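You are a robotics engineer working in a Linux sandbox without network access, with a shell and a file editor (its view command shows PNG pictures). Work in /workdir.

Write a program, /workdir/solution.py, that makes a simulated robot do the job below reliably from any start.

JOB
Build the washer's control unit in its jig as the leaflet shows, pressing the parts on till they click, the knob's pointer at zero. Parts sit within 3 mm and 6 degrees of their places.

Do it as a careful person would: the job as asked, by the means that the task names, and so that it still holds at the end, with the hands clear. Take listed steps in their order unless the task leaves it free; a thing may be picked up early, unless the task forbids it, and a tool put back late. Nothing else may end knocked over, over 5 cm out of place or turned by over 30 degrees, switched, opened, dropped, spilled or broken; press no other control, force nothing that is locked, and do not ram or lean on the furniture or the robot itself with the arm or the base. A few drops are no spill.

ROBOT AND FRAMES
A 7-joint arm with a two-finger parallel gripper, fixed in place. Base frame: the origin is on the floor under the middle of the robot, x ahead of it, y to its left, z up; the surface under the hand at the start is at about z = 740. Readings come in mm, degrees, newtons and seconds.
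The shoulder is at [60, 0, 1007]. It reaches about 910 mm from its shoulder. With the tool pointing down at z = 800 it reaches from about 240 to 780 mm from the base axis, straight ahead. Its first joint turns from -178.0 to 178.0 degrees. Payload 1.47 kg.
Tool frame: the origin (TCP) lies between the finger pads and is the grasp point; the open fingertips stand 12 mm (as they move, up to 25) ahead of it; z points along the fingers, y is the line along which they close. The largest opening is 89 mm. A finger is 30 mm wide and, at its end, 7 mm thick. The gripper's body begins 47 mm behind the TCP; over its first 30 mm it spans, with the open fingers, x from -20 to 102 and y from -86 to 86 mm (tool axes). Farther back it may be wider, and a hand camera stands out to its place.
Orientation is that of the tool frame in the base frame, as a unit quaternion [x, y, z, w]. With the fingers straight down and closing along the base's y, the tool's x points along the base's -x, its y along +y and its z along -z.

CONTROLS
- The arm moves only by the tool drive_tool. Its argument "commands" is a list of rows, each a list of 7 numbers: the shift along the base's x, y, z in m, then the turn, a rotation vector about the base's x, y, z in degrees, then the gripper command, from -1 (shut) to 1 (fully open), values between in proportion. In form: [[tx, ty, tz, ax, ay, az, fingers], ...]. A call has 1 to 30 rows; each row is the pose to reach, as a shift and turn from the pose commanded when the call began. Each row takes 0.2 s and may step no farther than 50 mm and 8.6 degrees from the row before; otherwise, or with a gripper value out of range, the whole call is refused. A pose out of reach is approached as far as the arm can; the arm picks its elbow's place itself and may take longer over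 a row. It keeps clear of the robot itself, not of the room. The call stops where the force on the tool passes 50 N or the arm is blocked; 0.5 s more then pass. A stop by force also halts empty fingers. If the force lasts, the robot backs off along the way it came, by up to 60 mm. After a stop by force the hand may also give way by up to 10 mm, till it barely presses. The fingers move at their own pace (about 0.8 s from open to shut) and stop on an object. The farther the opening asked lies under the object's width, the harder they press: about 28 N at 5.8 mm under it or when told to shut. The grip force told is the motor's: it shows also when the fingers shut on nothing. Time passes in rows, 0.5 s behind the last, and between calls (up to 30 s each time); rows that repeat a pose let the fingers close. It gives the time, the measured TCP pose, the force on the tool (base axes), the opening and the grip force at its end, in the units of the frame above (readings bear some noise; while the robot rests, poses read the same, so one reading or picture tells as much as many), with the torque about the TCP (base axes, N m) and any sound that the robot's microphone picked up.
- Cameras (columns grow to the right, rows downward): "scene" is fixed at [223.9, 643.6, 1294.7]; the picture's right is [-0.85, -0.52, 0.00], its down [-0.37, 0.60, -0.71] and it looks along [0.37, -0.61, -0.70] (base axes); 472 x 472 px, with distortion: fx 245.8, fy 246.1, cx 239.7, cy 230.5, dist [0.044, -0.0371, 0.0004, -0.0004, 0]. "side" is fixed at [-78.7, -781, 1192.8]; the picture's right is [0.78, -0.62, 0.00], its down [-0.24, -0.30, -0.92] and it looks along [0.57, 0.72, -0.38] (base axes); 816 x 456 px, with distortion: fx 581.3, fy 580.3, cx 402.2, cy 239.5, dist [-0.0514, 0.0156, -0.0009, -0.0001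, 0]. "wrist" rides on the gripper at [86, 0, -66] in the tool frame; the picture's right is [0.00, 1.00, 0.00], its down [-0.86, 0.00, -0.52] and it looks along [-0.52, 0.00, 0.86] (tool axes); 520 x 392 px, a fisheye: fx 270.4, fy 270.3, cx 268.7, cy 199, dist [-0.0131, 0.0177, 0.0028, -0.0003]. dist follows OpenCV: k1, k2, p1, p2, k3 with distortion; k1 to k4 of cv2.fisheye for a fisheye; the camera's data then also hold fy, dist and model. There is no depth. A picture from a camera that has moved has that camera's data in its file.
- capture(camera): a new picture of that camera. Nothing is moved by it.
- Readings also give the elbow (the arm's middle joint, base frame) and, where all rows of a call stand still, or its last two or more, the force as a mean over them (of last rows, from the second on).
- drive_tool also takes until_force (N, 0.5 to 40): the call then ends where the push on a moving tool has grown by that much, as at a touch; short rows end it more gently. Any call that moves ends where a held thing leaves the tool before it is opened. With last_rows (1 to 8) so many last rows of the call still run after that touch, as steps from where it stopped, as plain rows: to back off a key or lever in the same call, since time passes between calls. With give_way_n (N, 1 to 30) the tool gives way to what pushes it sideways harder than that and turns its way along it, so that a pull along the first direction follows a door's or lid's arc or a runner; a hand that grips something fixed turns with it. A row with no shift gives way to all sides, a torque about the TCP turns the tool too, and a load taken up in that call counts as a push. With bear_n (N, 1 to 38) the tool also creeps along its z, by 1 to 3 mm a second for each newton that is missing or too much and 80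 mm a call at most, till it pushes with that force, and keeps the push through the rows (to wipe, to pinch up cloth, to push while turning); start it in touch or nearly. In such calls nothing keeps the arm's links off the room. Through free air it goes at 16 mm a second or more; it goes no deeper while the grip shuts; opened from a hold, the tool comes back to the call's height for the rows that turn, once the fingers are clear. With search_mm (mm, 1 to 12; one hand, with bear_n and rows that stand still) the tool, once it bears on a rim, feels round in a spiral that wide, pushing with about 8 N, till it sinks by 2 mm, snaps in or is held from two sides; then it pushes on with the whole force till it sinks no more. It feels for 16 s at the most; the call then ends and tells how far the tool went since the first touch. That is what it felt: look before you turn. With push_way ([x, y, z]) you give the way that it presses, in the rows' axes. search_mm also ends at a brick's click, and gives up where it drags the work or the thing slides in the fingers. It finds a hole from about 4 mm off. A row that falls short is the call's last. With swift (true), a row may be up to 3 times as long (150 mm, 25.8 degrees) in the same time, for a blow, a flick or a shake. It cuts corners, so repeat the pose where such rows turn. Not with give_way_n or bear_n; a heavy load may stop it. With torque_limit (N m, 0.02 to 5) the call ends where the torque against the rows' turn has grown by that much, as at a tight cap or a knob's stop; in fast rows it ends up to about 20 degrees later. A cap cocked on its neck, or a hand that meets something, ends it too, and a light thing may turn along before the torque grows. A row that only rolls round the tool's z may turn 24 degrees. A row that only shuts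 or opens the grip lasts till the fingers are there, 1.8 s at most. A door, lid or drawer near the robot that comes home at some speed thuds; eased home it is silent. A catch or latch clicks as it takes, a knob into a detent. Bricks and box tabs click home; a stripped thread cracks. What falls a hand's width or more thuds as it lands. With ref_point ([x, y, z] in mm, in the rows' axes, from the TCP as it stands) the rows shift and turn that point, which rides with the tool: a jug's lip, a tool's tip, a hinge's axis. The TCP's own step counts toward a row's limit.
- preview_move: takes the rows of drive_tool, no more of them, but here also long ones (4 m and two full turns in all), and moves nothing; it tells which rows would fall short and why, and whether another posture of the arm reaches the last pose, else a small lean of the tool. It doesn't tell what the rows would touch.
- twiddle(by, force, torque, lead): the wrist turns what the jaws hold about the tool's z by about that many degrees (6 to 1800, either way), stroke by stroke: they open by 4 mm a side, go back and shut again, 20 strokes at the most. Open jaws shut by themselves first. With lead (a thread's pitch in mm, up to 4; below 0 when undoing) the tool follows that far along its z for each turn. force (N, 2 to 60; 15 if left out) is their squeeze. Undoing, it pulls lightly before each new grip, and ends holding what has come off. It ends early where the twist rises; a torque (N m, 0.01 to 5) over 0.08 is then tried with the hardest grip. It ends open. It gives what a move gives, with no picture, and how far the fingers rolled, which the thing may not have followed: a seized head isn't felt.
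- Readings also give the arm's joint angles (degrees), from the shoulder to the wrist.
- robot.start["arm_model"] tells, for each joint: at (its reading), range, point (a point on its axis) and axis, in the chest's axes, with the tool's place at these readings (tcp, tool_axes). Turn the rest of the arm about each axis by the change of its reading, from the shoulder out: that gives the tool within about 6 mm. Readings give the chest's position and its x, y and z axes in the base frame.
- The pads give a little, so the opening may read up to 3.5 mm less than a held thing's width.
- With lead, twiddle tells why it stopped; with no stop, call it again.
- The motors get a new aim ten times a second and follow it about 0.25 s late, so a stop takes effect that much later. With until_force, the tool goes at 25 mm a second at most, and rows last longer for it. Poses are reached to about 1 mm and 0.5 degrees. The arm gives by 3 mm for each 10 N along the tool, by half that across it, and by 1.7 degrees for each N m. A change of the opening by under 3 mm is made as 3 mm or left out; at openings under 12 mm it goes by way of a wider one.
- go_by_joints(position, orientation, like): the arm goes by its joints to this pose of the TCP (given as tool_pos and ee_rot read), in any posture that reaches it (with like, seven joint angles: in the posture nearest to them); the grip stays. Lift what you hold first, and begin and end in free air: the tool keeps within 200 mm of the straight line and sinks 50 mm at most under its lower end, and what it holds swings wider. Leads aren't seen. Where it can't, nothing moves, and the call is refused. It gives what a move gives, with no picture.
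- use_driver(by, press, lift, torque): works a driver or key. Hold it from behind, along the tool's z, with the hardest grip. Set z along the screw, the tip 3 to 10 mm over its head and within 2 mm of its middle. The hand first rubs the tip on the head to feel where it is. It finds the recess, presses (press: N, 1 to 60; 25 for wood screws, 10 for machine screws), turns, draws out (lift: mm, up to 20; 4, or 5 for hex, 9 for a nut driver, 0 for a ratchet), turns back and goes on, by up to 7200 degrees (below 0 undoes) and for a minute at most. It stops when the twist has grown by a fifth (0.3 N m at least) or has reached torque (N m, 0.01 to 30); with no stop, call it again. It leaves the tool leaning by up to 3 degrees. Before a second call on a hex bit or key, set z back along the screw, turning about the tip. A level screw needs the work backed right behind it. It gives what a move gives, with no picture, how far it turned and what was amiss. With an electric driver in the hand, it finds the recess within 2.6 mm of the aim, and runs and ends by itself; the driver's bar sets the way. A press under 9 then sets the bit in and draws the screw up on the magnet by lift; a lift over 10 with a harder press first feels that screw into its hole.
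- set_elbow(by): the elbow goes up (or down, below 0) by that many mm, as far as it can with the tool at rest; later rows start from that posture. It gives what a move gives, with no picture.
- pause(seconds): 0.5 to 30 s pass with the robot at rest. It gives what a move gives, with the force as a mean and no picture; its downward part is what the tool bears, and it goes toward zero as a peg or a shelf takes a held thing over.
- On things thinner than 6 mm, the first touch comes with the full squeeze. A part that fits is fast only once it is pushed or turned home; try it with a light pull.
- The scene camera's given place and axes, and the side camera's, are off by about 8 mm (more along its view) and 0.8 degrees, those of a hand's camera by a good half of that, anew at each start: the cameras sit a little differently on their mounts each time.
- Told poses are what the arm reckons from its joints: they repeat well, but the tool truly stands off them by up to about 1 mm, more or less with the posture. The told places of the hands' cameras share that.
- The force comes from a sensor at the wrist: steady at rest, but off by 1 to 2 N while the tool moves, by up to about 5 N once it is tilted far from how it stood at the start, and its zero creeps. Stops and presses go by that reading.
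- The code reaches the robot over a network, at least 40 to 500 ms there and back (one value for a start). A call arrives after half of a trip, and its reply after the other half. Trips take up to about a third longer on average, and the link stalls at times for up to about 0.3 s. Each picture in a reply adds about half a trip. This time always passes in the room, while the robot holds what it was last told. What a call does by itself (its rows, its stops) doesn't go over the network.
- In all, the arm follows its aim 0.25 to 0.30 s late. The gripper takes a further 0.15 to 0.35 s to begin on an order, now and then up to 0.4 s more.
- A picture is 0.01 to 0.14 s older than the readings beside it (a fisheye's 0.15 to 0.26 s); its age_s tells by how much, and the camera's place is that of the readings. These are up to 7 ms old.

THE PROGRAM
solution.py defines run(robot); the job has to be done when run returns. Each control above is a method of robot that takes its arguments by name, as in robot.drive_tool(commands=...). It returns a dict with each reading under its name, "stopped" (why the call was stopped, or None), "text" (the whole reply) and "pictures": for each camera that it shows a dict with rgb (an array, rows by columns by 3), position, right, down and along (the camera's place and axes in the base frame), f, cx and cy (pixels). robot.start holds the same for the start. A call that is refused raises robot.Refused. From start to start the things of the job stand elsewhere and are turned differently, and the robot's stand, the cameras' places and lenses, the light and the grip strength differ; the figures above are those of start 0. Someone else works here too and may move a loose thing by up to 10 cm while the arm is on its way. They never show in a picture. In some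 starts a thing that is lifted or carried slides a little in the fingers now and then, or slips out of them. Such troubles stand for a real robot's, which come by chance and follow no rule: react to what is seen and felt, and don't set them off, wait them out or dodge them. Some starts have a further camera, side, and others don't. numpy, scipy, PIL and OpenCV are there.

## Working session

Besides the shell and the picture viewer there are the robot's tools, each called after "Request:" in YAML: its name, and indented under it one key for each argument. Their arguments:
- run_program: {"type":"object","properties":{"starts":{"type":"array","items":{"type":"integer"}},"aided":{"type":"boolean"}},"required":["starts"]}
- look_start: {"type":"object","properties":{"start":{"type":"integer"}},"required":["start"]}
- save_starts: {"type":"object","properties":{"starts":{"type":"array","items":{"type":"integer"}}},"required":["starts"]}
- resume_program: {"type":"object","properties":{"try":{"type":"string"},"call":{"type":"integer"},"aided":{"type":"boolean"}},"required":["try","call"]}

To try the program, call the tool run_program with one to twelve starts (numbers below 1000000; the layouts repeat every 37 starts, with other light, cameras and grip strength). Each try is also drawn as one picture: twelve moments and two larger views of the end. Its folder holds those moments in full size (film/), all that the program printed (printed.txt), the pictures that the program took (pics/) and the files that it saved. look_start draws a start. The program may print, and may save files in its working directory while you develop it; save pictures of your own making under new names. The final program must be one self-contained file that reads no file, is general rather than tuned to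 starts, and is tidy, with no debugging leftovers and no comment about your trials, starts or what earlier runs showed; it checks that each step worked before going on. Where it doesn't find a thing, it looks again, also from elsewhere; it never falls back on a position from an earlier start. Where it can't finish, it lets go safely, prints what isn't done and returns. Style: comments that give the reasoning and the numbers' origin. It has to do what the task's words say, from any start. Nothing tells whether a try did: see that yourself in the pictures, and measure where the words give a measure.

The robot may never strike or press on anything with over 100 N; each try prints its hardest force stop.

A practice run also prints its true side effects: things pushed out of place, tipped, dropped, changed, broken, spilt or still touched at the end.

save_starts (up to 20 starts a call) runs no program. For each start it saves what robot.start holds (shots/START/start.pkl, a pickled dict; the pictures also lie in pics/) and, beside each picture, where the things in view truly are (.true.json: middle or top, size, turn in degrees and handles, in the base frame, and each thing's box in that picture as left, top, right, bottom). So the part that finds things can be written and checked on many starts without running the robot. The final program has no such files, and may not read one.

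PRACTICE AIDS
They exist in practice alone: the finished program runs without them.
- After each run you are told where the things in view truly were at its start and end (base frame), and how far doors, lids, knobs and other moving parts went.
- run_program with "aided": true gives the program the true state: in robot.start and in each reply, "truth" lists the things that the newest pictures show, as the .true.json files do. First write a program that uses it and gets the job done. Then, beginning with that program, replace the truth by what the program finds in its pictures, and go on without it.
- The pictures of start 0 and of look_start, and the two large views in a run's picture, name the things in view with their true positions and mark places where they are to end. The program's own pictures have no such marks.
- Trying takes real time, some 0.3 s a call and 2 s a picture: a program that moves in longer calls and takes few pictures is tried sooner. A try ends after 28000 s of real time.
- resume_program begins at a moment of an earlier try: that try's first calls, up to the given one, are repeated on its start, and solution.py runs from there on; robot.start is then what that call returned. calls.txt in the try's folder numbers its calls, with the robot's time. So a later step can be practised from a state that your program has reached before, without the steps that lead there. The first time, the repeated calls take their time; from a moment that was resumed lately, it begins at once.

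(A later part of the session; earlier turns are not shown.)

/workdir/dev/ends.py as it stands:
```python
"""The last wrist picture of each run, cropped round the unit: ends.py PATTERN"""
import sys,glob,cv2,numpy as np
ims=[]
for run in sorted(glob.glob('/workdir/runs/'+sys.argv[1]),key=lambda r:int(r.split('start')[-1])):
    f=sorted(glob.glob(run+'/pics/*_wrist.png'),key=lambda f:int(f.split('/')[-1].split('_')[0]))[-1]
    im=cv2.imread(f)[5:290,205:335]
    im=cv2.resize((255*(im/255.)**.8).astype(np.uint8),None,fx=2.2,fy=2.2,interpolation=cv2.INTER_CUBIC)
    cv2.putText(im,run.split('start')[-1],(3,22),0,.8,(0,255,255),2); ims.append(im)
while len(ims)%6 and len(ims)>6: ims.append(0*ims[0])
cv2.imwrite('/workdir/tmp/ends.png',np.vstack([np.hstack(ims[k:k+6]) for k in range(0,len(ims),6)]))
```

Request:
run_program:
  starts: [148,149,150,151,152,153,154,155,156,157,158,159]
  aided: true

```text
start 148: the program ran to its end; ended at 985 s after 595 calls; force stops 0; side effects: none; picture: runs/035_start148/film.png
truly, at the start (base frame, mm): unit housing middle [369.0, 383.0, 748.0], turned -81.0 degrees; circuit board middle [633.0, 288.0, 750.0], turned -90.0 degrees; purple capacitor middle [289.0, -95.0, 749.0], turned -39.0 degrees; selector switch middle [383.0, -198.0, 751.0], turned -52.0 degrees; display module middle [331.0, -402.0, 748.0], turned 121.0 degrees; buzzer middle [374.0, -265.0, 748.0], turned 59.0 degrees; relay middle [277.0, 116.0, 748.0], turned 42.0 degrees; relay middle [512.0, -169.0, 748.0], turned 64.0 degrees; relay middle [549.0, -402.0, 748.0], turned -109.0 degrees; fascia middle [520.0, 349.0, 753.0], turned -78.0 degrees; display bezel middle [443.0, -296.0, 744.0], turned -121.0 degrees; dial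 ring middle [314.0, -34.0, 744.0], turned 108.0 degrees; programme knob middle [459.0, -219.0, 752.0], turned 119.0 degrees; red button cap middle [431.0, -166.0, 746.0], turned -44.0 degrees; grey button cap middle [582.0, -118.0, 746.0], turned -96.0 degrees; grey button cap middle [313.0, 19.0, 746.0], turned -167.0 degrees
truly, at the end (base frame, mm): unit housing middle [455.0, 50.0, 759.0], turned -90.0 degrees; circuit board middle [455.0, 40.0, 767.0], turned -90.0 degrees; purple capacitor middle [456.0, 149.0, 768.0], turned -24.0 degrees; selector switch middle [456.0, 114.0, 777.0], turned 0.0 degrees; display module middle [455.0, 40.0, 768.0], turned -90.0 degrees; buzzer middle [455.0, 2.0, 767.0], turned -92.0 degrees; relay middle [454.0, -46.0, 768.0], turned 89.0 degrees; relay middle [455.0, -22.0, 768.0], turned -90.0 degrees; relay middle [454.0, -70.0, 768.0], turned -90.0 degrees; fascia middle [455.0, 40.0, 776.0], turned -90.0 degrees; display bezel middle [455.0, 40.0, 787.0], turned -90.0 degrees; dial ring middle [455.0, 114.0, 787.0], turned 16.0 degrees; programme knob middle [456.0, 114.0, 795.0], turned -90.0 degrees; red button cap middle [455.0, 154.0, 788.0], turned -74.0 degrees; grey button cap middle [455.0, -50.0, 788.0], turned 69.0 degrees; grey button cap middle [455.0, -6.0, 788.0], turned -77.0 degrees

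start 149: the program ran to its end; ended at 963 s after 543 calls; force stops 0; side effects: none; picture: runs/035_start149/film.png
truly, at the start (base frame, mm): unit housing middle [417.0, 480.0, 748.0], turned -76.0 degrees; circuit board middle [544.0, 502.0, 750.0], turned -95.0 degrees; purple capacitor middle [427.0, -155.0, 749.0], turned 51.0 degrees; selector switch middle [708.0, 24.0, 751.0], turned -35.0 degrees; display module middle [501.0, -254.0, 748.0], turned 98.0 degrees; buzzer middle [553.0, -300.0, 748.0], turned 17.0 degrees; relay middle [453.0, -361.0, 748.0], turned 141.0 degrees; relay middle [439.0, -116.0, 748.0], turned -21.0 degrees; relay middle [676.0, 117.0, 748.0], turned -138.0 degrees; fascia middle [744.0, 506.0, 753.0], turned -175.0 degrees; display bezel middle [397.0, -361.0, 744.0], turned 132.0 degrees; dial ring middle [435.0, 173.0, 744.0], turned -103.0 degrees; programme knob middle [808.0, -236.0, 752.0], turned -56.0 degrees; red button cap middle [692.0, -96.0, 746.0], turned 148.0 degrees; grey button cap middle [632.0, -79.0, 746.0], turned -95.0 degrees; grey button cap middle [517.0, -367.0, 746.0], turned 107.0 degrees
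truly, at the end (base frame, mm): unit housing middle [555.0, 149.0, 759.0], turned -90.0 degrees; circuit board middle [555.0, 140.0, 767.0], turned -90.0 degrees; purple capacitor middle [555.0, 249.0, 768.0], turned 79.0 degrees; selector switch middle [555.0, 214.0, 777.0], turned 180.0 degrees; display module middle [555.0, 140.0, 768.0], turned -90.0 degrees; buzzer middle [555.0, 102.0, 767.0], turned -148.0 degrees; relay middle [555.0, 30.0, 768.0], turned -90.0 degrees; relay middle [555.0, 54.0, 768.0], turned 90.0 degrees; relay middle [555.0, 78.0, 768.0], turned -89.0 degrees; fascia middle [555.0, 140.0, 776.0], turned -90.0 degrees; display bezel middle [555.0, 140.0, 787.0], turned -90.0 degrees; dial ring middle [555.0, 214.0, 787.0], turned -57.0 degrees; programme knob middle [555.0, 214.0, 795.0], turned -91.0 degrees; red button cap middle [555.0, 254.0, 788.0], turned 58.0 degrees; grey button cap middle [555.0, 72.0, 788.0], turned 85.0 degrees; grey button cap middle [555.0, 50.0, 788.0], turned -42.0 degrees

start 150: the program ran to its end; ended at 967 s after 548 calls; force stops 0; side effects: none; picture: runs/035_start150/film.png
truly, at the start (base frame, mm): unit housing middle [81.0, 580.0, 748.0], turned -46.0 degrees; circuit board middle [170.0, 717.0, 750.0], turned -58.0 degrees; purple capacitor middle [244.0, 451.0, 749.0], turned 177.0 degrees; selector switch middle [588.0, 336.0, 751.0], turned -131.0 degrees; display module middle [577.0, 55.0, 748.0], turned -106.0 degrees; buzzer middle [308.0, 336.0, 748.0], turned -67.0 degrees; relay middle [490.0, 246.0, 748.0], turned 84.0 degrees; relay middle [305.0, 290.0, 748.0], turned -110.0 degrees; relay middle [347.0, 270.0, 748.0], turned 87.0 degrees; fascia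 middle [302.0, 758.0, 753.0], turned -34.0 degrees; display bezel middle [670.0, 327.0, 744.0], turned 98.0 degrees; dial ring middle [699.0, 244.0, 744.0], turned 109.0 degrees; programme knob middle [561.0, 219.0, 752.0], turned 27.0 degrees; red button cap middle [462.0, 567.0, 746.0], turned -176.0 degrees; grey button cap middle [575.0, 380.0, 746.0], turned -139.0 degrees; grey button cap middle [390.0, 347.0, 746.0], turned 74.0 degrees
truly, at the end (base frame, mm): unit housing middle [358.0, 498.0, 759.0], turned -45.0 degrees; circuit board middle [365.0, 491.0, 767.0], turned -45.0 degrees; purple capacitor middle [288.0, 568.0, 768.0], turned 131.0 degrees; selector switch middle [313.0, 543.0, 777.0], turned -136.0 degrees; display module middle [365.0, 491.0, 768.0], turned -45.0 degrees; buzzer middle [392.0, 464.0, 767.0], turned 23.0 degrees; relay middle [426.0, 430.0, 768.0], turned -45.0 degrees; relay middle [409.0, 447.0, 768.0], turned -45.0 degrees; relay middle [443.0, 413.0, 768.0], turned -45.0 degrees; fascia middle [365.0, 492.0, 776.0], turned -45.0 degrees; display bezel middle [365.0, 492.0, 787.0], turned 135.0 degrees; dial ring middle [313.0, 544.0, 787.0], turned 61.0 degrees; programme knob middle [313.0, 543.0, 795.0], turned -45.0 degrees; red button cap middle [284.0, 572.0, 788.0], turned 79.0 degrees; grey button cap middle [429.0, 428.0, 788.0], turned -4.0 degrees; grey button cap middle [398.0, 459.0, 788.0], turned 164.0 degrees

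start 151: the program ran to its end; ended at 1035 s after 555 calls; force stops 0; side effects: none; picture: runs/035_start151/film.png
truly, at the start (base frame, mm): unit housing middle [428.0, 497.0, 748.0], turned -78.0 degrees; circuit board middle [533.0, 459.0, 750.0], turned -91.0 degrees; purple capacitor middle [705.0, 137.0, 749.0], turned -167.0 degrees; selector switch middle [397.0, 127.0, 751.0], turned -164.0 degrees; display module middle [695.0, 73.0, 748.0], turned 133.0 degrees; buzzer middle [506.0, -182.0, 748.0], turned 77.0 degrees; relay middle [449.0, 190.0, 748.0], turned -92.0 degrees; relay middle [530.0, -99.0, 748.0], turned 34.0 degrees; relay middle [613.0, -78.0, 748.0], turned -44.0 degrees; fascia middle [662.0, 430.0, 753.0], turned -112.0 degrees; display bezel middle [448.0, -130.0, 744.0], turned 180.0 degrees; dial ring middle [575.0, -372.0, 744.0], turned 77.0 degrees; programme knob middle [425.0, 66.0, 752.0], turned 113.0 degrees; red button cap middle [650.0, 255.0, 746.0], turned 92.0 degrees; grey button cap middle [370.0, -37.0, 746.0], turned 104.0 degrees; grey button cap middle [742.0, -166.0, 746.0], turned -50.0 degrees
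truly, at the end (base frame, mm): unit housing middle [556.0, 149.0, 759.0], turned -90.0 degrees; circuit board middle [555.0, 139.0, 767.0], turned -90.0 degrees; purple capacitor middle [555.0, 248.0, 768.0], turned 103.0 degrees; selector switch middle [555.0, 213.0, 777.0], turned 0.0 degrees; display module middle [555.0, 139.0, 768.0], turned 90.0 degrees; buzzer middle [555.0, 101.0, 767.0], turned -87.0 degrees; relay middle [555.0, 77.0, 768.0], turned 90.0 degrees; relay middle [555.0, 53.0, 768.0], turned -90.0 degrees; relay middle [555.0, 29.0, 768.0], turned 89.0 degrees; fascia middle [556.0, 140.0, 776.0], turned -90.0 degrees; display bezel middle [556.0, 140.0, 787.0], turned -90.0 degrees; dial ring middle [556.0, 214.0, 787.0], turned -15.0 degrees; programme knob middle [555.0, 213.0, 795.0], turned -90.0 degrees; red button cap middle [556.0, 254.0, 788.0], turned 2.0 degrees; grey button cap middle [555.0, 72.0, 788.0], turned -77.0 degrees; grey button cap middle [555.0, 50.0, 788.0], turned 129.0 degrees

start 152: the program ran to its end; ended at 1114 s after 553 calls; force stops 0; side effects: none; picture: runs/035_start152/film.png
truly, at the start (base frame, mm): unit housing middle [81.0, 597.0, 748.0], turned -29.0 degrees; circuit board middle [195.0, 641.0, 750.0], turned -48.0 degrees; purple capacitor middle [559.0, 179.0, 749.0], turned 157.0 degrees; selector switch middle [585.0, 129.0, 751.0], turned 39.0 degrees; display module middle [649.0, 46.0, 748.0], turned -57.0 degrees; buzzer middle [333.0, 309.0, 748.0], turned 38.0 degrees; relay middle [688.0, 405.0, 748.0], turned 19.0 degrees; relay middle [589.0, 505.0, 748.0], turned 118.0 degrees; relay middle [697.0, 295.0, 748.0], turned 12.0 degrees; fascia middle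 [296.0, 742.0, 753.0], turned 161.0 degrees; display bezel middle [502.0, 160.0, 744.0], turned 55.0 degrees; dial ring middle [476.0, 548.0, 744.0], turned 28.0 degrees; programme knob middle [734.0, 252.0, 752.0], turned -88.0 degrees; red button cap middle [583.0, 266.0, 746.0], turned -47.0 degrees; grey button cap middle [435.0, 590.0, 746.0], turned 100.0 degrees; grey button cap middle [417.0, 272.0, 746.0], turned 170.0 degrees
truly, at the end (base frame, mm): unit housing middle [428.0, 428.0, 759.0], turned -45.0 degrees; circuit board middle [434.0, 421.0, 767.0], turned -45.0 degrees; purple capacitor middle [357.0, 498.0, 768.0], turned 98.0 degrees; selector switch middle [382.0, 474.0, 777.0], turned -135.0 degrees; display module middle [434.0, 421.0, 768.0], turned -45.0 degrees; buzzer middle [461.0, 395.0, 767.0], turned 158.0 degrees; relay middle [478.0, 378.0, 768.0], turned 135.0 degrees; relay middle [496.0, 361.0, 768.0], turned 136.0 degrees; relay middle [513.0, 344.0, 768.0], turned 135.0 degrees; fascia middle [435.0, 421.0, 776.0], turned -45.0 degrees; display bezel middle [435.0, 421.0, 787.0], turned 135.0 degrees; dial ring middle [382.0, 473.0, 787.0], turned -77.0 degrees; programme knob middle [382.0, 474.0, 795.0], turned -45.0 degrees; red button cap middle [354.0, 501.0, 788.0], turned -92.0 degrees; grey button cap middle [467.0, 388.0, 788.0], turned 175.0 degrees; grey button cap middle [483.0, 373.0, 788.0], turned 35.0 degrees

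start 153: the program ran to its end; ended at 1028 s after 592 calls; force stops 0; side effects: none; picture: runs/035_start153/film.png
truly, at the start (base frame, mm): unit housing middle [114.0, 434.0, 748.0], turned 126.0 degrees; circuit board middle [147.0, 568.0, 750.0], turned -43.0 degrees; purple capacitor middle [493.0, 174.0, 749.0], turned -64.0 degrees; selector switch middle [534.0, 235.0, 751.0], turned 30.0 degrees; display module middle [711.0, 157.0, 748.0], turned -57.0 degrees; buzzer middle [516.0, 65.0, 748.0], turned 36.0 degrees; relay middle [257.0, 280.0, 748.0], turned -154.0 degrees; relay middle [667.0, 409.0, 748.0], turned -105.0 degrees; relay middle [496.0, 448.0, 748.0], turned 68.0 degrees; fascia middle [264.0, 688.0, 753.0], turned 144.0 degrees; display bezel middle [387.0, 216.0, 744.0], turned -26.0 degrees; dial ring middle [554.0, -31.0, 744.0], turned 109.0 degrees; programme knob middle [693.0, 222.0, 752.0], turned -173.0 degrees; red button cap middle [697.0, 327.0, 746.0], turned -61.0 degrees; grey button cap middle [807.0, 222.0, 746.0], turned -158.0 degrees; grey button cap middle [576.0, 334.0, 746.0], turned -165.0 degrees
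truly, at the end (base frame, mm): unit housing middle [393.0, 392.0, 759.0], turned -45.0 degrees; circuit board middle [400.0, 385.0, 767.0], turned -45.0 degrees; purple capacitor middle [323.0, 463.0, 768.0], turned -124.0 degrees; selector switch middle [348.0, 438.0, 777.0], turned -135.0 degrees; display module middle [400.0, 385.0, 768.0], turned -45.0 degrees; buzzer middle [427.0, 358.0, 767.0], turned 171.0 degrees; relay middle [460.0, 324.0, 768.0], turned -45.0 degrees; relay middle [477.0, 307.0, 768.0], turned 135.0 degrees; relay middle [444.0, 341.0, 768.0], turned 135.0 degrees; fascia middle [400.0, 385.0, 776.0], turned -45.0 degrees; display bezel middle [400.0, 385.0, 787.0], turned -45.0 degrees; dial ring middle [348.0, 438.0, 787.0], turned 139.0 degrees; programme knob middle [348.0, 438.0, 795.0], turned -45.0 degrees; red button cap middle [320.0, 466.0, 788.0], turned 99.0 degrees; grey button cap middle [448.0, 337.0, 788.0], turned -155.0 degrees; grey button cap middle [432.0, 352.0, 788.0], turned -75.0 degrees

start 154: the program ran to its end; ended at 1125 s after 582 calls; force stops 0; side effects: none; picture: runs/035_start154/film.png
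truly, at the start (base frame, mm): unit housing middle [84.0, 478.0, 748.0], turned -41.0 degrees; circuit board middle [117.0, 636.0, 750.0], turned 143.0 degrees; purple capacitor middle [427.0, 454.0, 749.0], turned -83.0 degrees; selector switch middle [313.0, 248.0, 751.0], turned 49.0 degrees; display module middle [590.0, 41.0, 748.0], turned 50.0 degrees; buzzer middle [347.0, 200.0, 748.0], turned -168.0 degrees; relay middle [404.0, 174.0, 748.0], turned 152.0 degrees; relay middle [709.0, 375.0, 748.0], turned -87.0 degrees; relay middle [633.0, 160.0, 748.0], turned -93.0 degrees; fascia middle [439.0, 571.0, 753.0], turned 143.0 degrees; display bezel middle [579.0, 185.0, 744.0], turned -132.0 degrees; dial ring middle [742.0, 303.0, 744.0], turned -2.0 degrees; programme knob middle [468.0, 182.0, 752.0], turned -150.0 degrees; red button cap middle [624.0, 461.0, 746.0], turned 173.0 degrees; grey button cap middle [657.0, 316.0, 746.0], turned -147.0 degrees; grey button cap middle [527.0, 93.0, 746.0], turned 21.0 degrees
truly, at the end (base frame, mm): unit housing middle [394.0, 392.0, 759.0], turned -45.0 degrees; circuit board middle [400.0, 386.0, 767.0], turned -45.0 degrees; purple capacitor middle [324.0, 463.0, 768.0], turned -59.0 degrees; selector switch middle [348.0, 438.0, 777.0], turned 45.0 degrees; display module middle [400.0, 386.0, 768.0], turned 135.0 degrees; buzzer middle [427.0, 359.0, 767.0], turned -48.0 degrees; relay middle [444.0, 342.0, 768.0], turned -46.0 degrees; relay middle [478.0, 308.0, 768.0], turned 135.0 degrees; relay middle [461.0, 325.0, 768.0], turned 135.0 degrees; fascia middle [400.0, 385.0, 776.0], turned -45.0 degrees; display bezel middle [400.0, 385.0, 787.0], turned -45.0 degrees; dial ring middle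 [348.0, 438.0, 787.0], turned 98.0 degrees; programme knob middle [348.0, 438.0, 795.0], turned -44.0 degrees; red button cap middle [320.0, 466.0, 788.0], turned -165.0 degrees; grey button cap middle [448.0, 337.0, 788.0], turned -12.0 degrees; grey button cap middle [464.0, 322.0, 788.0], turned 156.0 degrees

start 155: the program ran to its end; ended at 1128 s after 675 calls; force stops 0; side effects: none; picture: runs/035_start155/film.png
truly, at the start (base frame, mm): unit housing middle [118.0, 399.0, 748.0], turned -51.0 degrees; circuit board middle [131.0, 562.0, 750.0], turned -45.0 degrees; purple capacitor middle [444.0, 60.0, 749.0], turned -125.0 degrees; selector switch middle [311.0, 234.0, 751.0], turned -37.0 degrees; display module middle [506.0, 123.0, 748.0], turned -24.0 degrees; buzzer middle [689.0, 89.0, 748.0], turned 34.0 degrees; relay middle [798.0, 245.0, 748.0], turned -127.0 degrees; relay middle [256.0, 178.0, 748.0], turned 105.0 degrees; relay middle [493.0, -25.0, 748.0], turned 94.0 degrees; fascia middle [296.0, 718.0, 753.0], turned -109.0 degrees; display bezel middle [382.0, 156.0, 744.0], turned -25.0 degrees; dial ring middle [498.0, 422.0, 744.0], turned 62.0 degrees; programme knob middle [648.0, 158.0, 752.0], turned 49.0 degrees; red button cap middle [641.0, 222.0, 746.0], turned 61.0 degrees; grey button cap middle [526.0, 40.0, 746.0], turned 48.0 degrees; grey button cap middle [669.0, 284.0, 746.0], turned -69.0 degrees
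truly, at the end (base frame, mm): unit housing middle [358.0, 357.0, 759.0], turned -45.0 degrees; circuit board middle [365.0, 350.0, 767.0], turned -45.0 degrees; purple capacitor middle [288.0, 427.0, 768.0], turned -170.0 degrees; selector switch middle [312.0, 402.0, 777.0], turned -45.0 degrees; display module middle [365.0, 350.0, 768.0], turned -45.0 degrees; buzzer middle [392.0, 323.0, 767.0], turned 169.0 degrees; relay middle [426.0, 289.0, 768.0], turned 134.0 degrees; relay middle [409.0, 306.0, 768.0], turned -44.0 degrees; relay middle [443.0, 273.0, 768.0], turned -45.0 degrees; fascia middle [365.0, 350.0, 776.0], turned -45.0 degrees; display bezel middle [365.0, 350.0, 787.0], turned -45.0 degrees; dial ring middle [312.0, 402.0, 787.0], turned 18.0 degrees; programme knob middle [312.0, 402.0, 795.0], turned -45.0 degrees; red button cap middle [284.0, 430.0, 788.0], turned -14.0 degrees; grey button cap middle [429.0, 286.0, 788.0], turned -177.0 degrees; grey button cap middle [397.0, 317.0, 788.0], turned 36.0 degrees

start 156: the program ran to its end; ended at 1362 s after 812 calls; force stops 0; side effects: none; picture: runs/035_start156/film.png
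truly, at the start (base frame, mm): unit housing middle [365.0, 544.0, 748.0], turned -92.0 degrees; circuit board middle [394.0, 277.0, 750.0], turned 6.0 degrees; purple capacitor middle [586.0, -347.0, 749.0], turned -17.0 degrees; selector switch middle [340.0, 185.0, 751.0], turned 148.0 degrees; display module middle [338.0, -69.0, 748.0], turned 94.0 degrees; buzzer middle [546.0, -195.0, 748.0], turned 40.0 degrees; relay middle [323.0, 128.0, 748.0], turned -107.0 degrees; relay middle [393.0, -399.0, 748.0], turned -84.0 degrees; relay middle [612.0, 30.0, 748.0], turned 76.0 degrees; fascia middle [607.0, 468.0, 753.0], turned 32.0 degrees; display bezel middle [599.0, -92.0, 744.0], turned -50.0 degrees; dial ring middle [296.0, 73.0, 744.0], turned 5.0 degrees; programme knob middle [735.0, -257.0, 752.0], turned 38.0 degrees; red button cap middle [380.0, -308.0, 746.0], turned 169.0 degrees; grey button cap middle [339.0, -440.0, 746.0], turned 109.0 degrees; grey button cap middle [536.0, 78.0, 746.0], turned -162.0 degrees
truly, at the end (base frame, mm): unit housing middle [455.0, 100.0, 759.0], turned -90.0 degrees; circuit board middle [456.0, 91.0, 767.0], turned -90.0 degrees; purple capacitor middle [456.0, 200.0, 768.0], turned -106.0 degrees; selector switch middle [456.0, 165.0, 777.0], turned 0.0 degrees; display module middle [456.0, 91.0, 768.0], turned 90.0 degrees; buzzer middle [456.0, 53.0, 767.0], turned -141.0 degrees; relay middle [456.0, 5.0, 768.0], turned -90.0 degrees; relay middle [456.0, -19.0, 768.0], turned -90.0 degrees; relay middle [456.0, 29.0, 768.0], turned -90.0 degrees; fascia middle [455.0, 90.0, 776.0], turned -90.0 degrees; display bezel middle [455.0, 90.0, 787.0], turned 89.0 degrees; dial ring middle [455.0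, 164.0, 787.0], turned -161.0 degrees; programme knob middle [456.0, 165.0, 795.0], turned -89.0 degrees; red button cap middle [455.0, 204.0, 788.0], turned -159.0 degrees; grey button cap middle [455.0, 0.0, 788.0], turned -11.0 degrees; grey button cap middle [455.0, 44.0, 788.0], turned -72.0 degrees

start 157: the program ran to its end; ended at 1128 s after 588 calls; force stops 0; side effects: none; picture: runs/035_start157/film.png
truly, at the start (base frame, mm): unit housing middle [323.0, 525.0, 748.0], turned -105.0 degrees; circuit board middle [447.0, 475.0, 750.0], turned -91.0 degrees; purple capacitor middle [457.0, -84.0, 749.0], turned 144.0 degrees; selector switch middle [591.0, 99.0, 751.0], turned -84.0 degrees; display module middle [333.0, -160.0, 748.0], turned -72.0 degrees; buzzer middle [529.0, -291.0, 748.0], turned 58.0 degrees; relay middle [580.0, 158.0, 748.0], turned -112.0 degrees; relay middle [595.0, -25.0, 748.0], turned -133.0 degrees; relay middle [438.0, -248.0, 748.0], turned -162.0 degrees; fascia middle [682.0, 479.0, 753.0], turned 63.0 degrees; display bezel middle [692.0, -174.0, 744.0], turned 51.0 degrees; dial ring middle [307.0, -65.0, 744.0], turned 34.0 degrees; programme knob middle [619.0, -85.0, 752.0], turned -44.0 degrees; red button cap middle [374.0, -343.0, 746.0], turned -101.0 degrees; grey button cap middle [465.0, -170.0, 746.0], turned 85.0 degrees; grey button cap middle [288.0, 31.0, 746.0], turned 86.0 degrees
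truly, at the end (base frame, mm): unit housing middle [456.0, 149.0, 759.0], turned -90.0 degrees; circuit board middle [456.0, 140.0, 767.0], turned -90.0 degrees; purple capacitor middle [456.0, 249.0, 768.0], turned 70.0 degrees; selector switch middle [456.0, 214.0, 777.0], turned 180.0 degrees; display module middle [456.0, 140.0, 768.0], turned 90.0 degrees; buzzer middle [456.0, 102.0, 767.0], turned -77.0 degrees; relay middle [455.0, 78.0, 768.0], turned 90.0 degrees; relay middle [455.0, 54.0, 768.0], turned 89.0 degrees; relay middle [455.0, 30.0, 768.0], turned 90.0 degrees; fascia middle [456.0, 139.0, 776.0], turned -90.0 degrees; display bezel middle [456.0, 139.0, 787.0], turned -90.0 degrees; dial ring middle [455.0, 213.0, 787.0], turned -43.0 degrees; programme knob middle [456.0, 214.0, 795.0], turned -91.0 degrees; red button cap middle [455.0, 253.0, 788.0], turned 169.0 degrees; grey button cap middle [456.0, 50.0, 788.0], turned -65.0 degrees; grey button cap middle [456.0, 93.0, 788.0], turned 161.0 degrees

start 158: the program ran to its end; ended at 862 s after 505 calls; force stops 0; side effects: none; picture: runs/035_start158/film.png
truly, at the start (base frame, mm): unit housing middle [296.0, 332.0, 748.0], turned -85.0 degrees; circuit board middle [434.0, 314.0, 750.0], turned -84.0 degrees; purple capacitor middle [299.0, 35.0, 749.0], turned 15.0 degrees; selector switch middle [589.0, -138.0, 751.0], turned 150.0 degrees; display module middle [408.0, -434.0, 748.0], turned 150.0 degrees; buzzer middle [407.0, -186.0, 748.0], turned 55.0 degrees; relay middle [355.0, -209.0, 748.0], turned -35.0 degrees; relay middle [412.0, -357.0, 748.0], turned -90.0 degrees; relay middle [349.0, -62.0, 748.0], turned -16.0 degrees;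 fascia middle [543.0, 300.0, 753.0], turned -85.0 degrees; display bezel middle [526.0, -415.0, 744.0], turned 148.0 degrees; dial ring middle [289.0, -317.0, 744.0], turned 43.0 degrees; programme knob middle [583.0, -317.0, 752.0], turned -43.0 degrees; red button cap middle [332.0, -131.0, 746.0], turned 95.0 degrees; grey button cap middle [463.0, -253.0, 746.0], turned -29.0 degrees; grey button cap middle [541.0, -164.0, 746.0], turned -130.0 degrees
truly, at the end (base frame, mm): unit housing middle [455.0, 0.0, 759.0], turned -90.0 degrees; circuit board middle [456.0, -9.0, 767.0], turned -90.0 degrees; purple capacitor middle [456.0, 100.0, 768.0], turned -91.0 degrees; selector switch middle [456.0, 65.0, 777.0], turned -90.0 degrees; display module middle [456.0, -9.0, 768.0], turned -90.0 degrees; buzzer middle [456.0, -47.0, 767.0], turned -111.0 degrees; relay middle [456.0, -95.0, 768.0], turned 90.0 degrees; relay middle [456.0, -119.0, 768.0], turned 90.0 degrees; relay middle [456.0, -71.0, 768.0], turned 90.0 degrees; fascia middle [455.0, -10.0, 776.0], turned -90.0 degrees; display bezel middle [455.0, -10.0, 787.0], turned -90.0 degrees; dial ring middle [456.0, 64.0, 787.0], turned -3.0 degrees; programme knob middle [456.0, 65.0, 795.0], turned -91.0 degrees; red button cap middle [456.0, 104.0, 788.0], turned -85.0 degrees; grey button cap middle [455.0, -100.0, 788.0], turned 151.0 degrees; grey button cap middle [455.0, -78.0, 788.0], turned -10.0 degrees

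start 159: the program ran to its end; ended at 1311 s after 797 calls; force stops 0; side effects: none; picture: runs/035_start159/film.png
truly, at the start (base frame, mm): unit housing middle [147.0, 505.0, 748.0], turned -28.0 degrees; circuit board middle [116.0, 722.0, 750.0], turned -52.0 degrees; purple capacitor middle [666.0, 531.0, 749.0], turned -91.0 degrees; selector switch middle [722.0, 82.0, 751.0], turned 8.0 degrees; display module middle [580.0, 202.0, 748.0], turned 157.0 degrees; buzzer middle [521.0, 115.0, 748.0], turned -148.0 degrees; relay middle [547.0, 324.0, 748.0], turned 104.0 degrees; relay middle [482.0, 503.0, 748.0], turned -44.0 degrees; relay middle [312.0, 397.0, 748.0], turned 53.0 degrees; fascia middle [236.0, 788.0, 753.0], turned 116.0 degrees; display bezel middle [453.0, 294.0, 744.0], turned 155.0 degrees; dial ring middle [786.0, 332.0, 744.0], turned 29.0 degrees; programme knob middle [572.0, 513.0, 752.0], turned -90.0 degrees; red button cap middle [598.0, 314.0, 746.0], turned 38.0 degrees; grey button cap middle [385.0, 370.0, 746.0], turned -178.0 degrees; grey button cap middle [608.0, 456.0, 746.0], turned 88.0 degrees
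truly, at the end (base frame, mm): unit housing middle [358.0, 498.0, 759.0], turned -45.0 degrees; circuit board middle [365.0, 492.0, 767.0], turned -45.0 degrees; purple capacitor middle [288.0, 569.0, 768.0], turned 97.0 degrees; selector switch middle [313.0, 544.0, 777.0], turned 135.0 degrees; display module middle [365.0, 492.0, 768.0], turned -45.0 degrees; buzzer middle [392.0, 465.0, 767.0], turned -12.0 degrees; relay middle [443.0, 414.0, 768.0], turned -45.0 degrees; relay middle [409.0, 448.0, 768.0], turned 135.0 degrees; relay middle [426.0, 431.0, 768.0], turned 136.0 degrees; fascia middle [365.0, 491.0, 776.0], turned -45.0 degrees; display bezel middle [365.0, 491.0, 787.0], turned 135.0 degrees; dial ring middle [313.0, 544.0, 787.0], turned -140.0 degrees; programme knob middle [313.0, 544.0, 795.0], turned -45.0 degrees; red button cap middle [284.0, 572.0, 788.0], turned -7.0 degrees; grey button cap middle [413.0, 443.0, 788.0], turned -110.0 degrees; grey button cap middle [428.0, 428.0, 788.0], turned 51.0 degrees
```

```bash
cd /workdir; python3 dev/ends.py '035_*'; python3 dev/ev.py '035_*' | grep -v " touch " | cut -c1-170
```

```text
## 035_start148  984.9 c595 v118 END 997.14 70.26
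   display m |  286.4 c173 !! stopped in row 8: the held thing left the tool; the commanded pose is now the measured one [] 0.0
   display m |  286.4 c173 v37 DROPPED [ 372.26 -342.79 833.7 ] [382.59 -85.72 93.4 ] 0.00
   display m |  305.2 c188 v40 looked round (<display module [ 351.3 -376.9] 131 b=0.66>)
   buzzer 38 |  411.8 c245 !! stopped in row 3: it sank and bears again, or is held from two sides; the commanded pose is now the measured one [] 12.8
   buzzer 38 |  411.8 c245 v52 search [-0.39 -2.79 5. ] [ 0.98 -0.64 0.88] (0.10 0.00 0.10) False 12.80
   relay 62 |  447.4 c266 v55 truth in tool relay [ 0.9 -0.57 2.5 ] 0.51 0
## 035_start149  962.3 c543 v99 END 995.80 72.56
## 035_start150  966.4 c548 v103 END 1043.34 86.60
   housing 0 |  125.4 c74 v20 SLID [ 6.17 0. -0.07] 0.04
   housing 0 |  143.4 c78 !! stopped in row 3: it sank and bears again, or is held from two sides; the commanded pose is now the measured one [] 59.2
   housing 0 |  143.4 c78 v20 search [ 5.25 0.13 -0.03] [ 0.73 2.72 -0.02] (0.00 0.40 -0.30) False 59.20
   fascia 0 |  548.1 c308 v60 descent stopped [-0.11 -0.34 -3.07]
   fascia 0 |  556.7 c313 v61 refitted <fascia [304.4 766. ] -34 b=0.00> 0.14
   fascia 0 |  564.4 c319 v63 looked round (<fascia [255.2 798.6] -34 b=0.61>)
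## 035_start151 1034.4 c555 v106 END 1029.85 66.56
   fascia 0 |  562.7 c298 v58 refitted <fascia [662.1 428.7] -112 b=0.46> 0.46
   dial ring |  638.3 c341 !! stopped in row 7: the held thing left the tool; the commanded pose is now the measured one [] 31.1
   dial ring |  638.3 c341 v65 DROPPED [ 625.35 -289.42 783.9 ] [428.73 72.27 44.3 ] 31.10
   dial ring |  660.8 c356 v68 looked round (<dial ring [ 602.8 -330.5] 0 b=0.74>)
## 035_start152 1113.7 c552 v99 END 1126.50 71.33
   circuit b |  190.8 c101 !! stopped in row 3: it sank and bears again, or is held from two sides; the commanded pose is now the measured one [] 22.0
   circuit b |  190.8 c101 v25 search [-0.38 -0.04 0.3 ] [0.9 0.37 0.24] (0.70 0.00 0.20) False 22.00
   fascia 0 |  635.1 c320 v60 refitted <fascia [295.4 741.8] 161 b=0.42> 0.42
   fascia 0 |  647.0 c325 v61 !! REFUSED it found no way there; nothing moved [201.06 583.21 889.42] [ 81.88 30.67 0. 88.54 -17.66 64.14 -163.9 ] [72.6 52.2 -0.2 56
## 035_start153 1027.3 c591 v105 END 1109.86 76.53
   fascia 0 |  529.0 c319 v61 !! REFUSED it found no way there; nothing moved [210.37 520.25 889.92] [ 75.45 12.88 0. 116.7 -7.78 42.13 -143.14] [ 70.3 59.5 0.5 40.
## 035_start154 1124.1 c582 v107 END 1092.88 72.69
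   display m |  393.5 c202 v41 NOTE bad grip
   fascia 0 |  653.7 c340 v64 refitted <fascia [439.9 571.9] 143 b=0.49> 0.49
## 035_start155 1127.5 c675 v134 END 1201.50 82.62
   selector  |  254.5 c153 !! stopped in row 1: the held thing left the tool; the commanded pose is now the measured one [] 0.0
   selector  |  254.5 c153 v33 DROPPED [573.92 166.84 772.94] [277.99 18.99 33.14] 0.00
   selector  |  276.6 c168 v36 looked round ()
   selector  |  344.2 c220 v53 NOTE no plan <selector switch [531.1 153.4] -163 LYING b=0.83>
   selector  |  344.2 c220 v53 NOTE making room <display module [511.8 138.3] 157 b=0.33>
   selector  |  351.1 c224 v54 refitted <display module [512. 138.1] 156 b=0.00> 0.31
   selector  |  401.1 c250 v57 looked round (<selector switch [531.2 153.5] -164 LYING b=0.64>)
## 035_start156 1361.6 c812 v166 END 1379.18 87.51
   selector  |  253.0 c151 !! stopped in row 5: the held thing left the tool; the commanded pose is now the measured one [] 0.0
   selector  |  253.0 c151 v33 DROPPED [437.01 290.21 831.4 ] [-199.69 -17.94 91.2 ] 0.00
   selector  |  271.3 c166 v36 looked round (<selector switch [466.7 290.8] 40 b=0.76>)
   relay 86 |  471.2 c284 !! stopped in row 25: the held thing left the tool; the commanded pose is now the measured one [] 0.0
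   relay 86 |  471.2 c284 v60 DROPPED [350.64 56.25 788.2 ] [ 34.12 -104.72 48. ] 0.00
   relay 86 |  489.7 c299 v63 looked round (<relay [ 394.9 -399.3] 96 b=0.64> <relay [324.5 93.7] -18 b=0.67>)
   relay 86 |  524.8 c323 v70 descent stopped [ 0.48 2.54 -6.28]
   display b |  818.4 c497 !! stopped in row 3: it sank and bears again, or is held from two sides; the commanded pose is now the measured one [] 28.1
## 035_start157 1127.1 c588 v119 END 1108.59 78.43
   fascia 0 |  676.1 c356 v80 refitted <fascia [682.2 478.2] 63 b=0.48> 0.48
## 035_start158  861.8 c505 v95 END 918.29 59.98
## 035_start159 1311.3 c795 v165 END 1334.47 123.62
   circuit b |  175.7 c112 v26 truth in tool circuit board [-1.17 -0.58 3.71] -0.23 4
   circuit b |  175.7 c112 v27 SLID [-0.69 0. 1.34] -4.09
   capacitor |  209.6 c134 v32 looked round ()
   capacitor |  209.6 c134 v32 seen capacitor None None
   capacitor |  243.9 c168 v43 !! REFUSED it found no way there; nothing moved [ 192.39 -306.49 989.46] [-66.58 -39.6 0. 151.48 -0.13 54.14 0.47] [-36.9 -9.4 -1.4 14
   capacitor |  314.1 c212 v57 looked round ()
   capacitor |  314.1 c212 v57 seen capacitor None None
   capacitor |  349.0 c246 v68 !! REFUSED it found no way there; nothing moved [ 192.39 -306.49 989.46] [-66.58 -39.6 0. 151.48 -0.13 54.14 0.47] [-37.6 -9.2 -1.3 14
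```

View /workdir/tmp/ends.png

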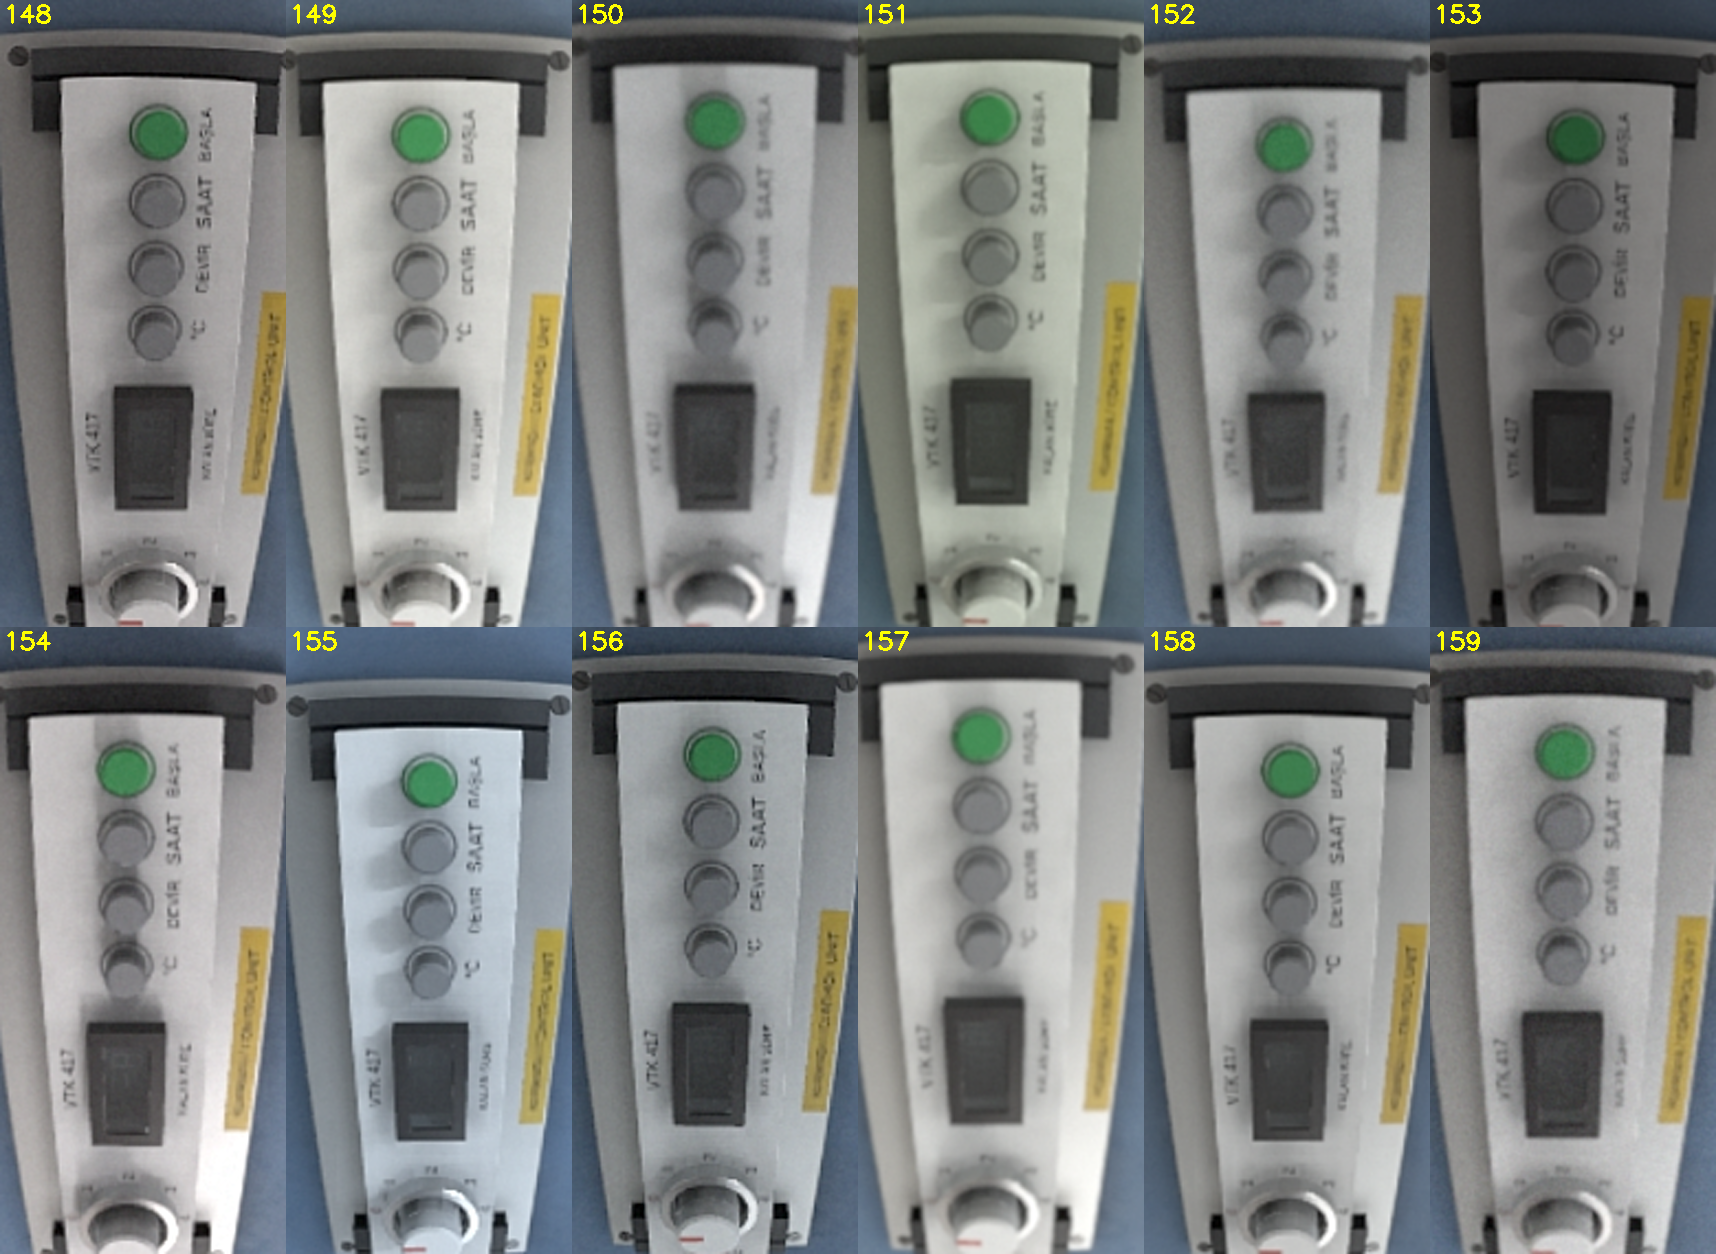

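```bash
cd /workdir && grep -n "capacitor" runs/035_start159/printed.txt | cut -c1-330 | head -40; cat dev/core.py | head -70
```

```text
import glob,pickle,sys,os,json,time
for _f in sorted(glob.glob('/workdir/src/[a-y]_*.py')): exec(compile(open(_f).read(),_f,'exec'))
np.set_printoptions(precision=2,suppress=True,linewidth=170)
_View=View
class View(_View):
    """Also takes the old logs' mounts, which were errors on the told pose."""
    def __init__(s,pic,tool,w,mount):
        s.told=pose(pic['position'],Rotation.from_matrix(np.stack([pic[n] for n in ('right','down','along')],1)).as_matrix()); s.tool=tool
        _View.__init__(s,pic,tool,w,mount)
    def remount(s,m): _View.remount(s,m if np.linalg.norm(m[:3,3])>60 else inverse(s.tool)@s.told@m)
def loadview(f,mount=np.eye(4)):
    d=pickle.load(open(f,'rb'))
    return View(d['pic'],pose(d['tool_pos'],Rotation.from_quat(d['ee_rot']).as_matrix()),d['w'],mount)
def draw(v,es,frames,k=4,pad=15,full=False):
    px=np.vstack([e.pixels for e in es if len(e.pixels)])
    lo=np.maximum(px.min(0).astype(int)-pad,0); hi=np.minimum(px.max(0).astype(int)+pad,v.rgb.shape[1::-1])
    if full: lo=np.zeros(2,int); hi=np.array(v.rgb.shape[1::-1])
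    im=(255*(v.rgb[lo[1]:hi[1],lo[0]:hi[0],::-1]/255.)**.65).astype(np.uint8)
    im=cv2.resize(im,None,fx=k,fy=k,interpolation=cv2.INTER_CUBIC)
    for e,f in zip(es,frames):
        if not len(e.points): continue
        for p,s in zip(v.project(apply(f,e.points)),e.support(f)):
            q=((p-lo+.5)*k-.5).round().astype(int); cv2.circle(im,tuple(q.tolist()),1,(0,int(255*s),int(255*(1-s))),-1)
    return im
def sheet(ims,f,w=1600,h=None):
    if h: ims=[cv2.resize(i,(max(1,int(i.shape[1]*h/i.shape[0])),h),interpolation=cv2.INTER_AREA) for i in ims]
    rows=[[]]
    for i in ims:
        if rows[-1] and sum(j.shape[1] for j in rows[-1])+i.shape[1]>w: rows.append([])
        rows[-1].append(i)
    W=max(sum(j.shape[1] for j in r) for r in rows); out=[]
    for r in rows:
        H=max(j.shape[0] for j in r); a=np.zeros((H,W,3),np.uint8); x=0
        for j in r: a[:j.shape[0],x:x+j.shape[1]]=j; x+=j.shape[1]
        out.append(a)
    cv2.imwrite(f,np.vstack(out))
def survey(s,mount=np.eye(4)):
    f=sorted(glob.glob(f'/workdir/runs/*_start{s}/survey.pkl'))[0]
    return [View(d['pic'],pose(d['tool_pos'],Rotation.from_quat(d['ee_rot']).as_matrix()),d['w'],mount) for d in pickle.load(open(f,'rb'))]
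def truth(s):
    T=[]
    for f in sorted(glob.glob(f'/workdir/shots/{s}/pics/*.true.json')):
        for t in json.load(open(f))['things']:
            if not any(u['name']==t['name'] and u['centre']==t['centre'] for u in T): T.append(t)
    return T
KINDS={k.name:k for k in SMALL_KINDS+(HOUSING,BOARD,FASCIA,JIG)}
def dv(run,n):
    d=pickle.load(open(f'/workdir/runs/{run}/v{n:03d}.pkl','rb')); v=View(d['pic'],d['tool'],d['w'],d['mount']); v.d=d
    v.unit=[Thing(KINDS[a],b) for a,b in d['unit']]; v.things=[Thing(KINDS[a],b) for a,b in d['things']]
    v.held=d['held'] and Thing(KINDS[d['held'][0]],d['tool']@d['held'][1])
    v.bench=Bench(d['level']); v.bench.mat=d['mat']; v.bench.edge=np.array([[1,0,-3e3]])
    if d['mat'] is not None: v.bench.balance(v)
    for i in d.get('done',[]):
        k,o,x,z=STEPS[i]
        if not k.long:
            t=[t for t in v.unit if t.kind is o][0]; t.shape=t.shape.joined(k.shape,x,z)
    v.bench.jig=v.unit[0].frame if v.unit else None; v.bench.leaflet=d.get('leaflet'); v.bench.things=v.things
    if d.get('edge') is not None: v.bench.edge=d['edge'] if d['edge'].ndim==2 else ConvexHull(d['edge'][:,0]).equations
    v.covers=lambda but:[(t.shape,t.frame) for t in v.unit+[v.held] if t and t is not but]
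    return v
def plain(v,k=1):
    return cv2.resize((255*(v.rgb[...,::-1]/255.)**.7).astype(np.uint8),None,fx=k,fy=k,interpolation=cv2.INTER_CUBIC)
def crop(v,p,r=35,k=6):
    c=v.project(np.array(p,float)).round().astype(int); im=cv2.copyMakeBorder(plain(v),r,r,r,r,0)
    return cv2.resize(im[c[1]:c[1]+2*r,c[0]:c[0]+2*r],None,fx=k,fy=k,interpolation=cv2.INTER_CUBIC)
def angle_between(a, b): return float(np.degrees(np.arccos(np.clip(np.dot(a, b), -1, 1))))
```

```bash
cd /workdir && ls runs/035_start159 | head -8; sed -n 1,60p runs/035_start159/printed.txt | cut -c1-900 | grep -n -i -E "stock|capac|purple" | head; grep -n -i "capac" runs/035_start159/*.txt | cut -c1-400 | head -30
```

```text
calls.txt
film
film.png
log.txt
pics
printed.txt
solution.py
v000.pkl
runs/035_start159/log.txt:2:  69.6 c56 v15 stock 18 (<fascia [235.3 786.9] 116 b=0.60> <circuit board [116.2 721. ] -52 b=0.87> <housing [155.  499.2] -28 b=0.58> <buzzer [520.2 114.6] 0 b=0.44> <display bezel [452.4 292.5] -25 b=0.73> <grey cap [384.6 368.5] 0 b=0.55> <relay [312.2 396.5] 52 b=0.68> <capacitor [667.9 532.5] 0 b=0.69> <programme knob [572.4 513.5] -89 b=0.53> <grey cap [461.1 530.
runs/035_start159/log.txt:35: 194.3 c125 v29 ===== capacitor -109
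runs/035_start159/log.txt:37: 209.6 c134 v32 seen capacitor None None
runs/035_start159/log.txt:40: 287.3 c202 v54 stock 16 (<fascia [235.5 787.8] 116 b=0.64> <display module [579.3 201.4] -22 b=0.70> <buzzer [520.3 114.8] 0 b=0.51> <display bezel [452.2 293.4] 155 b=0.67> <grey cap [384.3 369.1] 0 b=0.62> <relay [311.1 395.8] 52 b=0.67> <capacitor [666.4 531.3] 0 b=0.65> <programme knob [571.  512.4] -86 b=0.52> <dial ring [792.4 330.5] 0 b=0.56> <grey cap [606.7 4
runs/035_start159/log.txt:42: 314.1 c212 v57 seen capacitor None None
runs/035_start159/log.txt:45: 394.4 c280 v79 stock 16 (<fascia [235.1 786.8] 116 b=0.62> <display module [579.5 201.7] -23 b=0.69> <buzzer [520.7 115. ] 0 b=0.55> <display bezel [452.6 293.4] -25 b=0.70> <grey cap [384.7 369.3] 0 b=0.58> <relay [311.5 395.9] 52 b=0.68> <capacitor [666.3 531.3] 0 b=0.66> <programme knob [571.1 512.4] -86 b=0.53> <dial ring [792.5 331.2] 0 b=0.59> <grey cap [607.3 4
runs/035_start159/log.txt:46: 415.0 c284 v80 refitted <capacitor [666.8 530.8] 0 b=0.50> 0.50
runs/035_start159/log.txt:47: 415.0 c284 v80 seen capacitor <capacitor [666.8 530.8] 0 b=0.50> (<shift yaw -105 lean 36/0> ([[532.8 369.4 739.7]] [[532.8 369.4 739.7]]))
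runs/035_start159/log.txt:50: 440.8 c296 v81 seen capacitor <capacitor [533.  369.7] 0 b=0.51> (<seat yaw -180 lean 0/0> None)
runs/035_start159/log.txt:51: 445.9 c299 v82 seen capacitor <capacitor [533.1 369.9] 0 b=0.48> (<seat yaw -180 lean 0/0> None)
runs/035_start159/log.txt:53: 457.0 c304 v82    truth in tool purple capacitor [-0.78 -0.34 -1.05] -0.33 0
```

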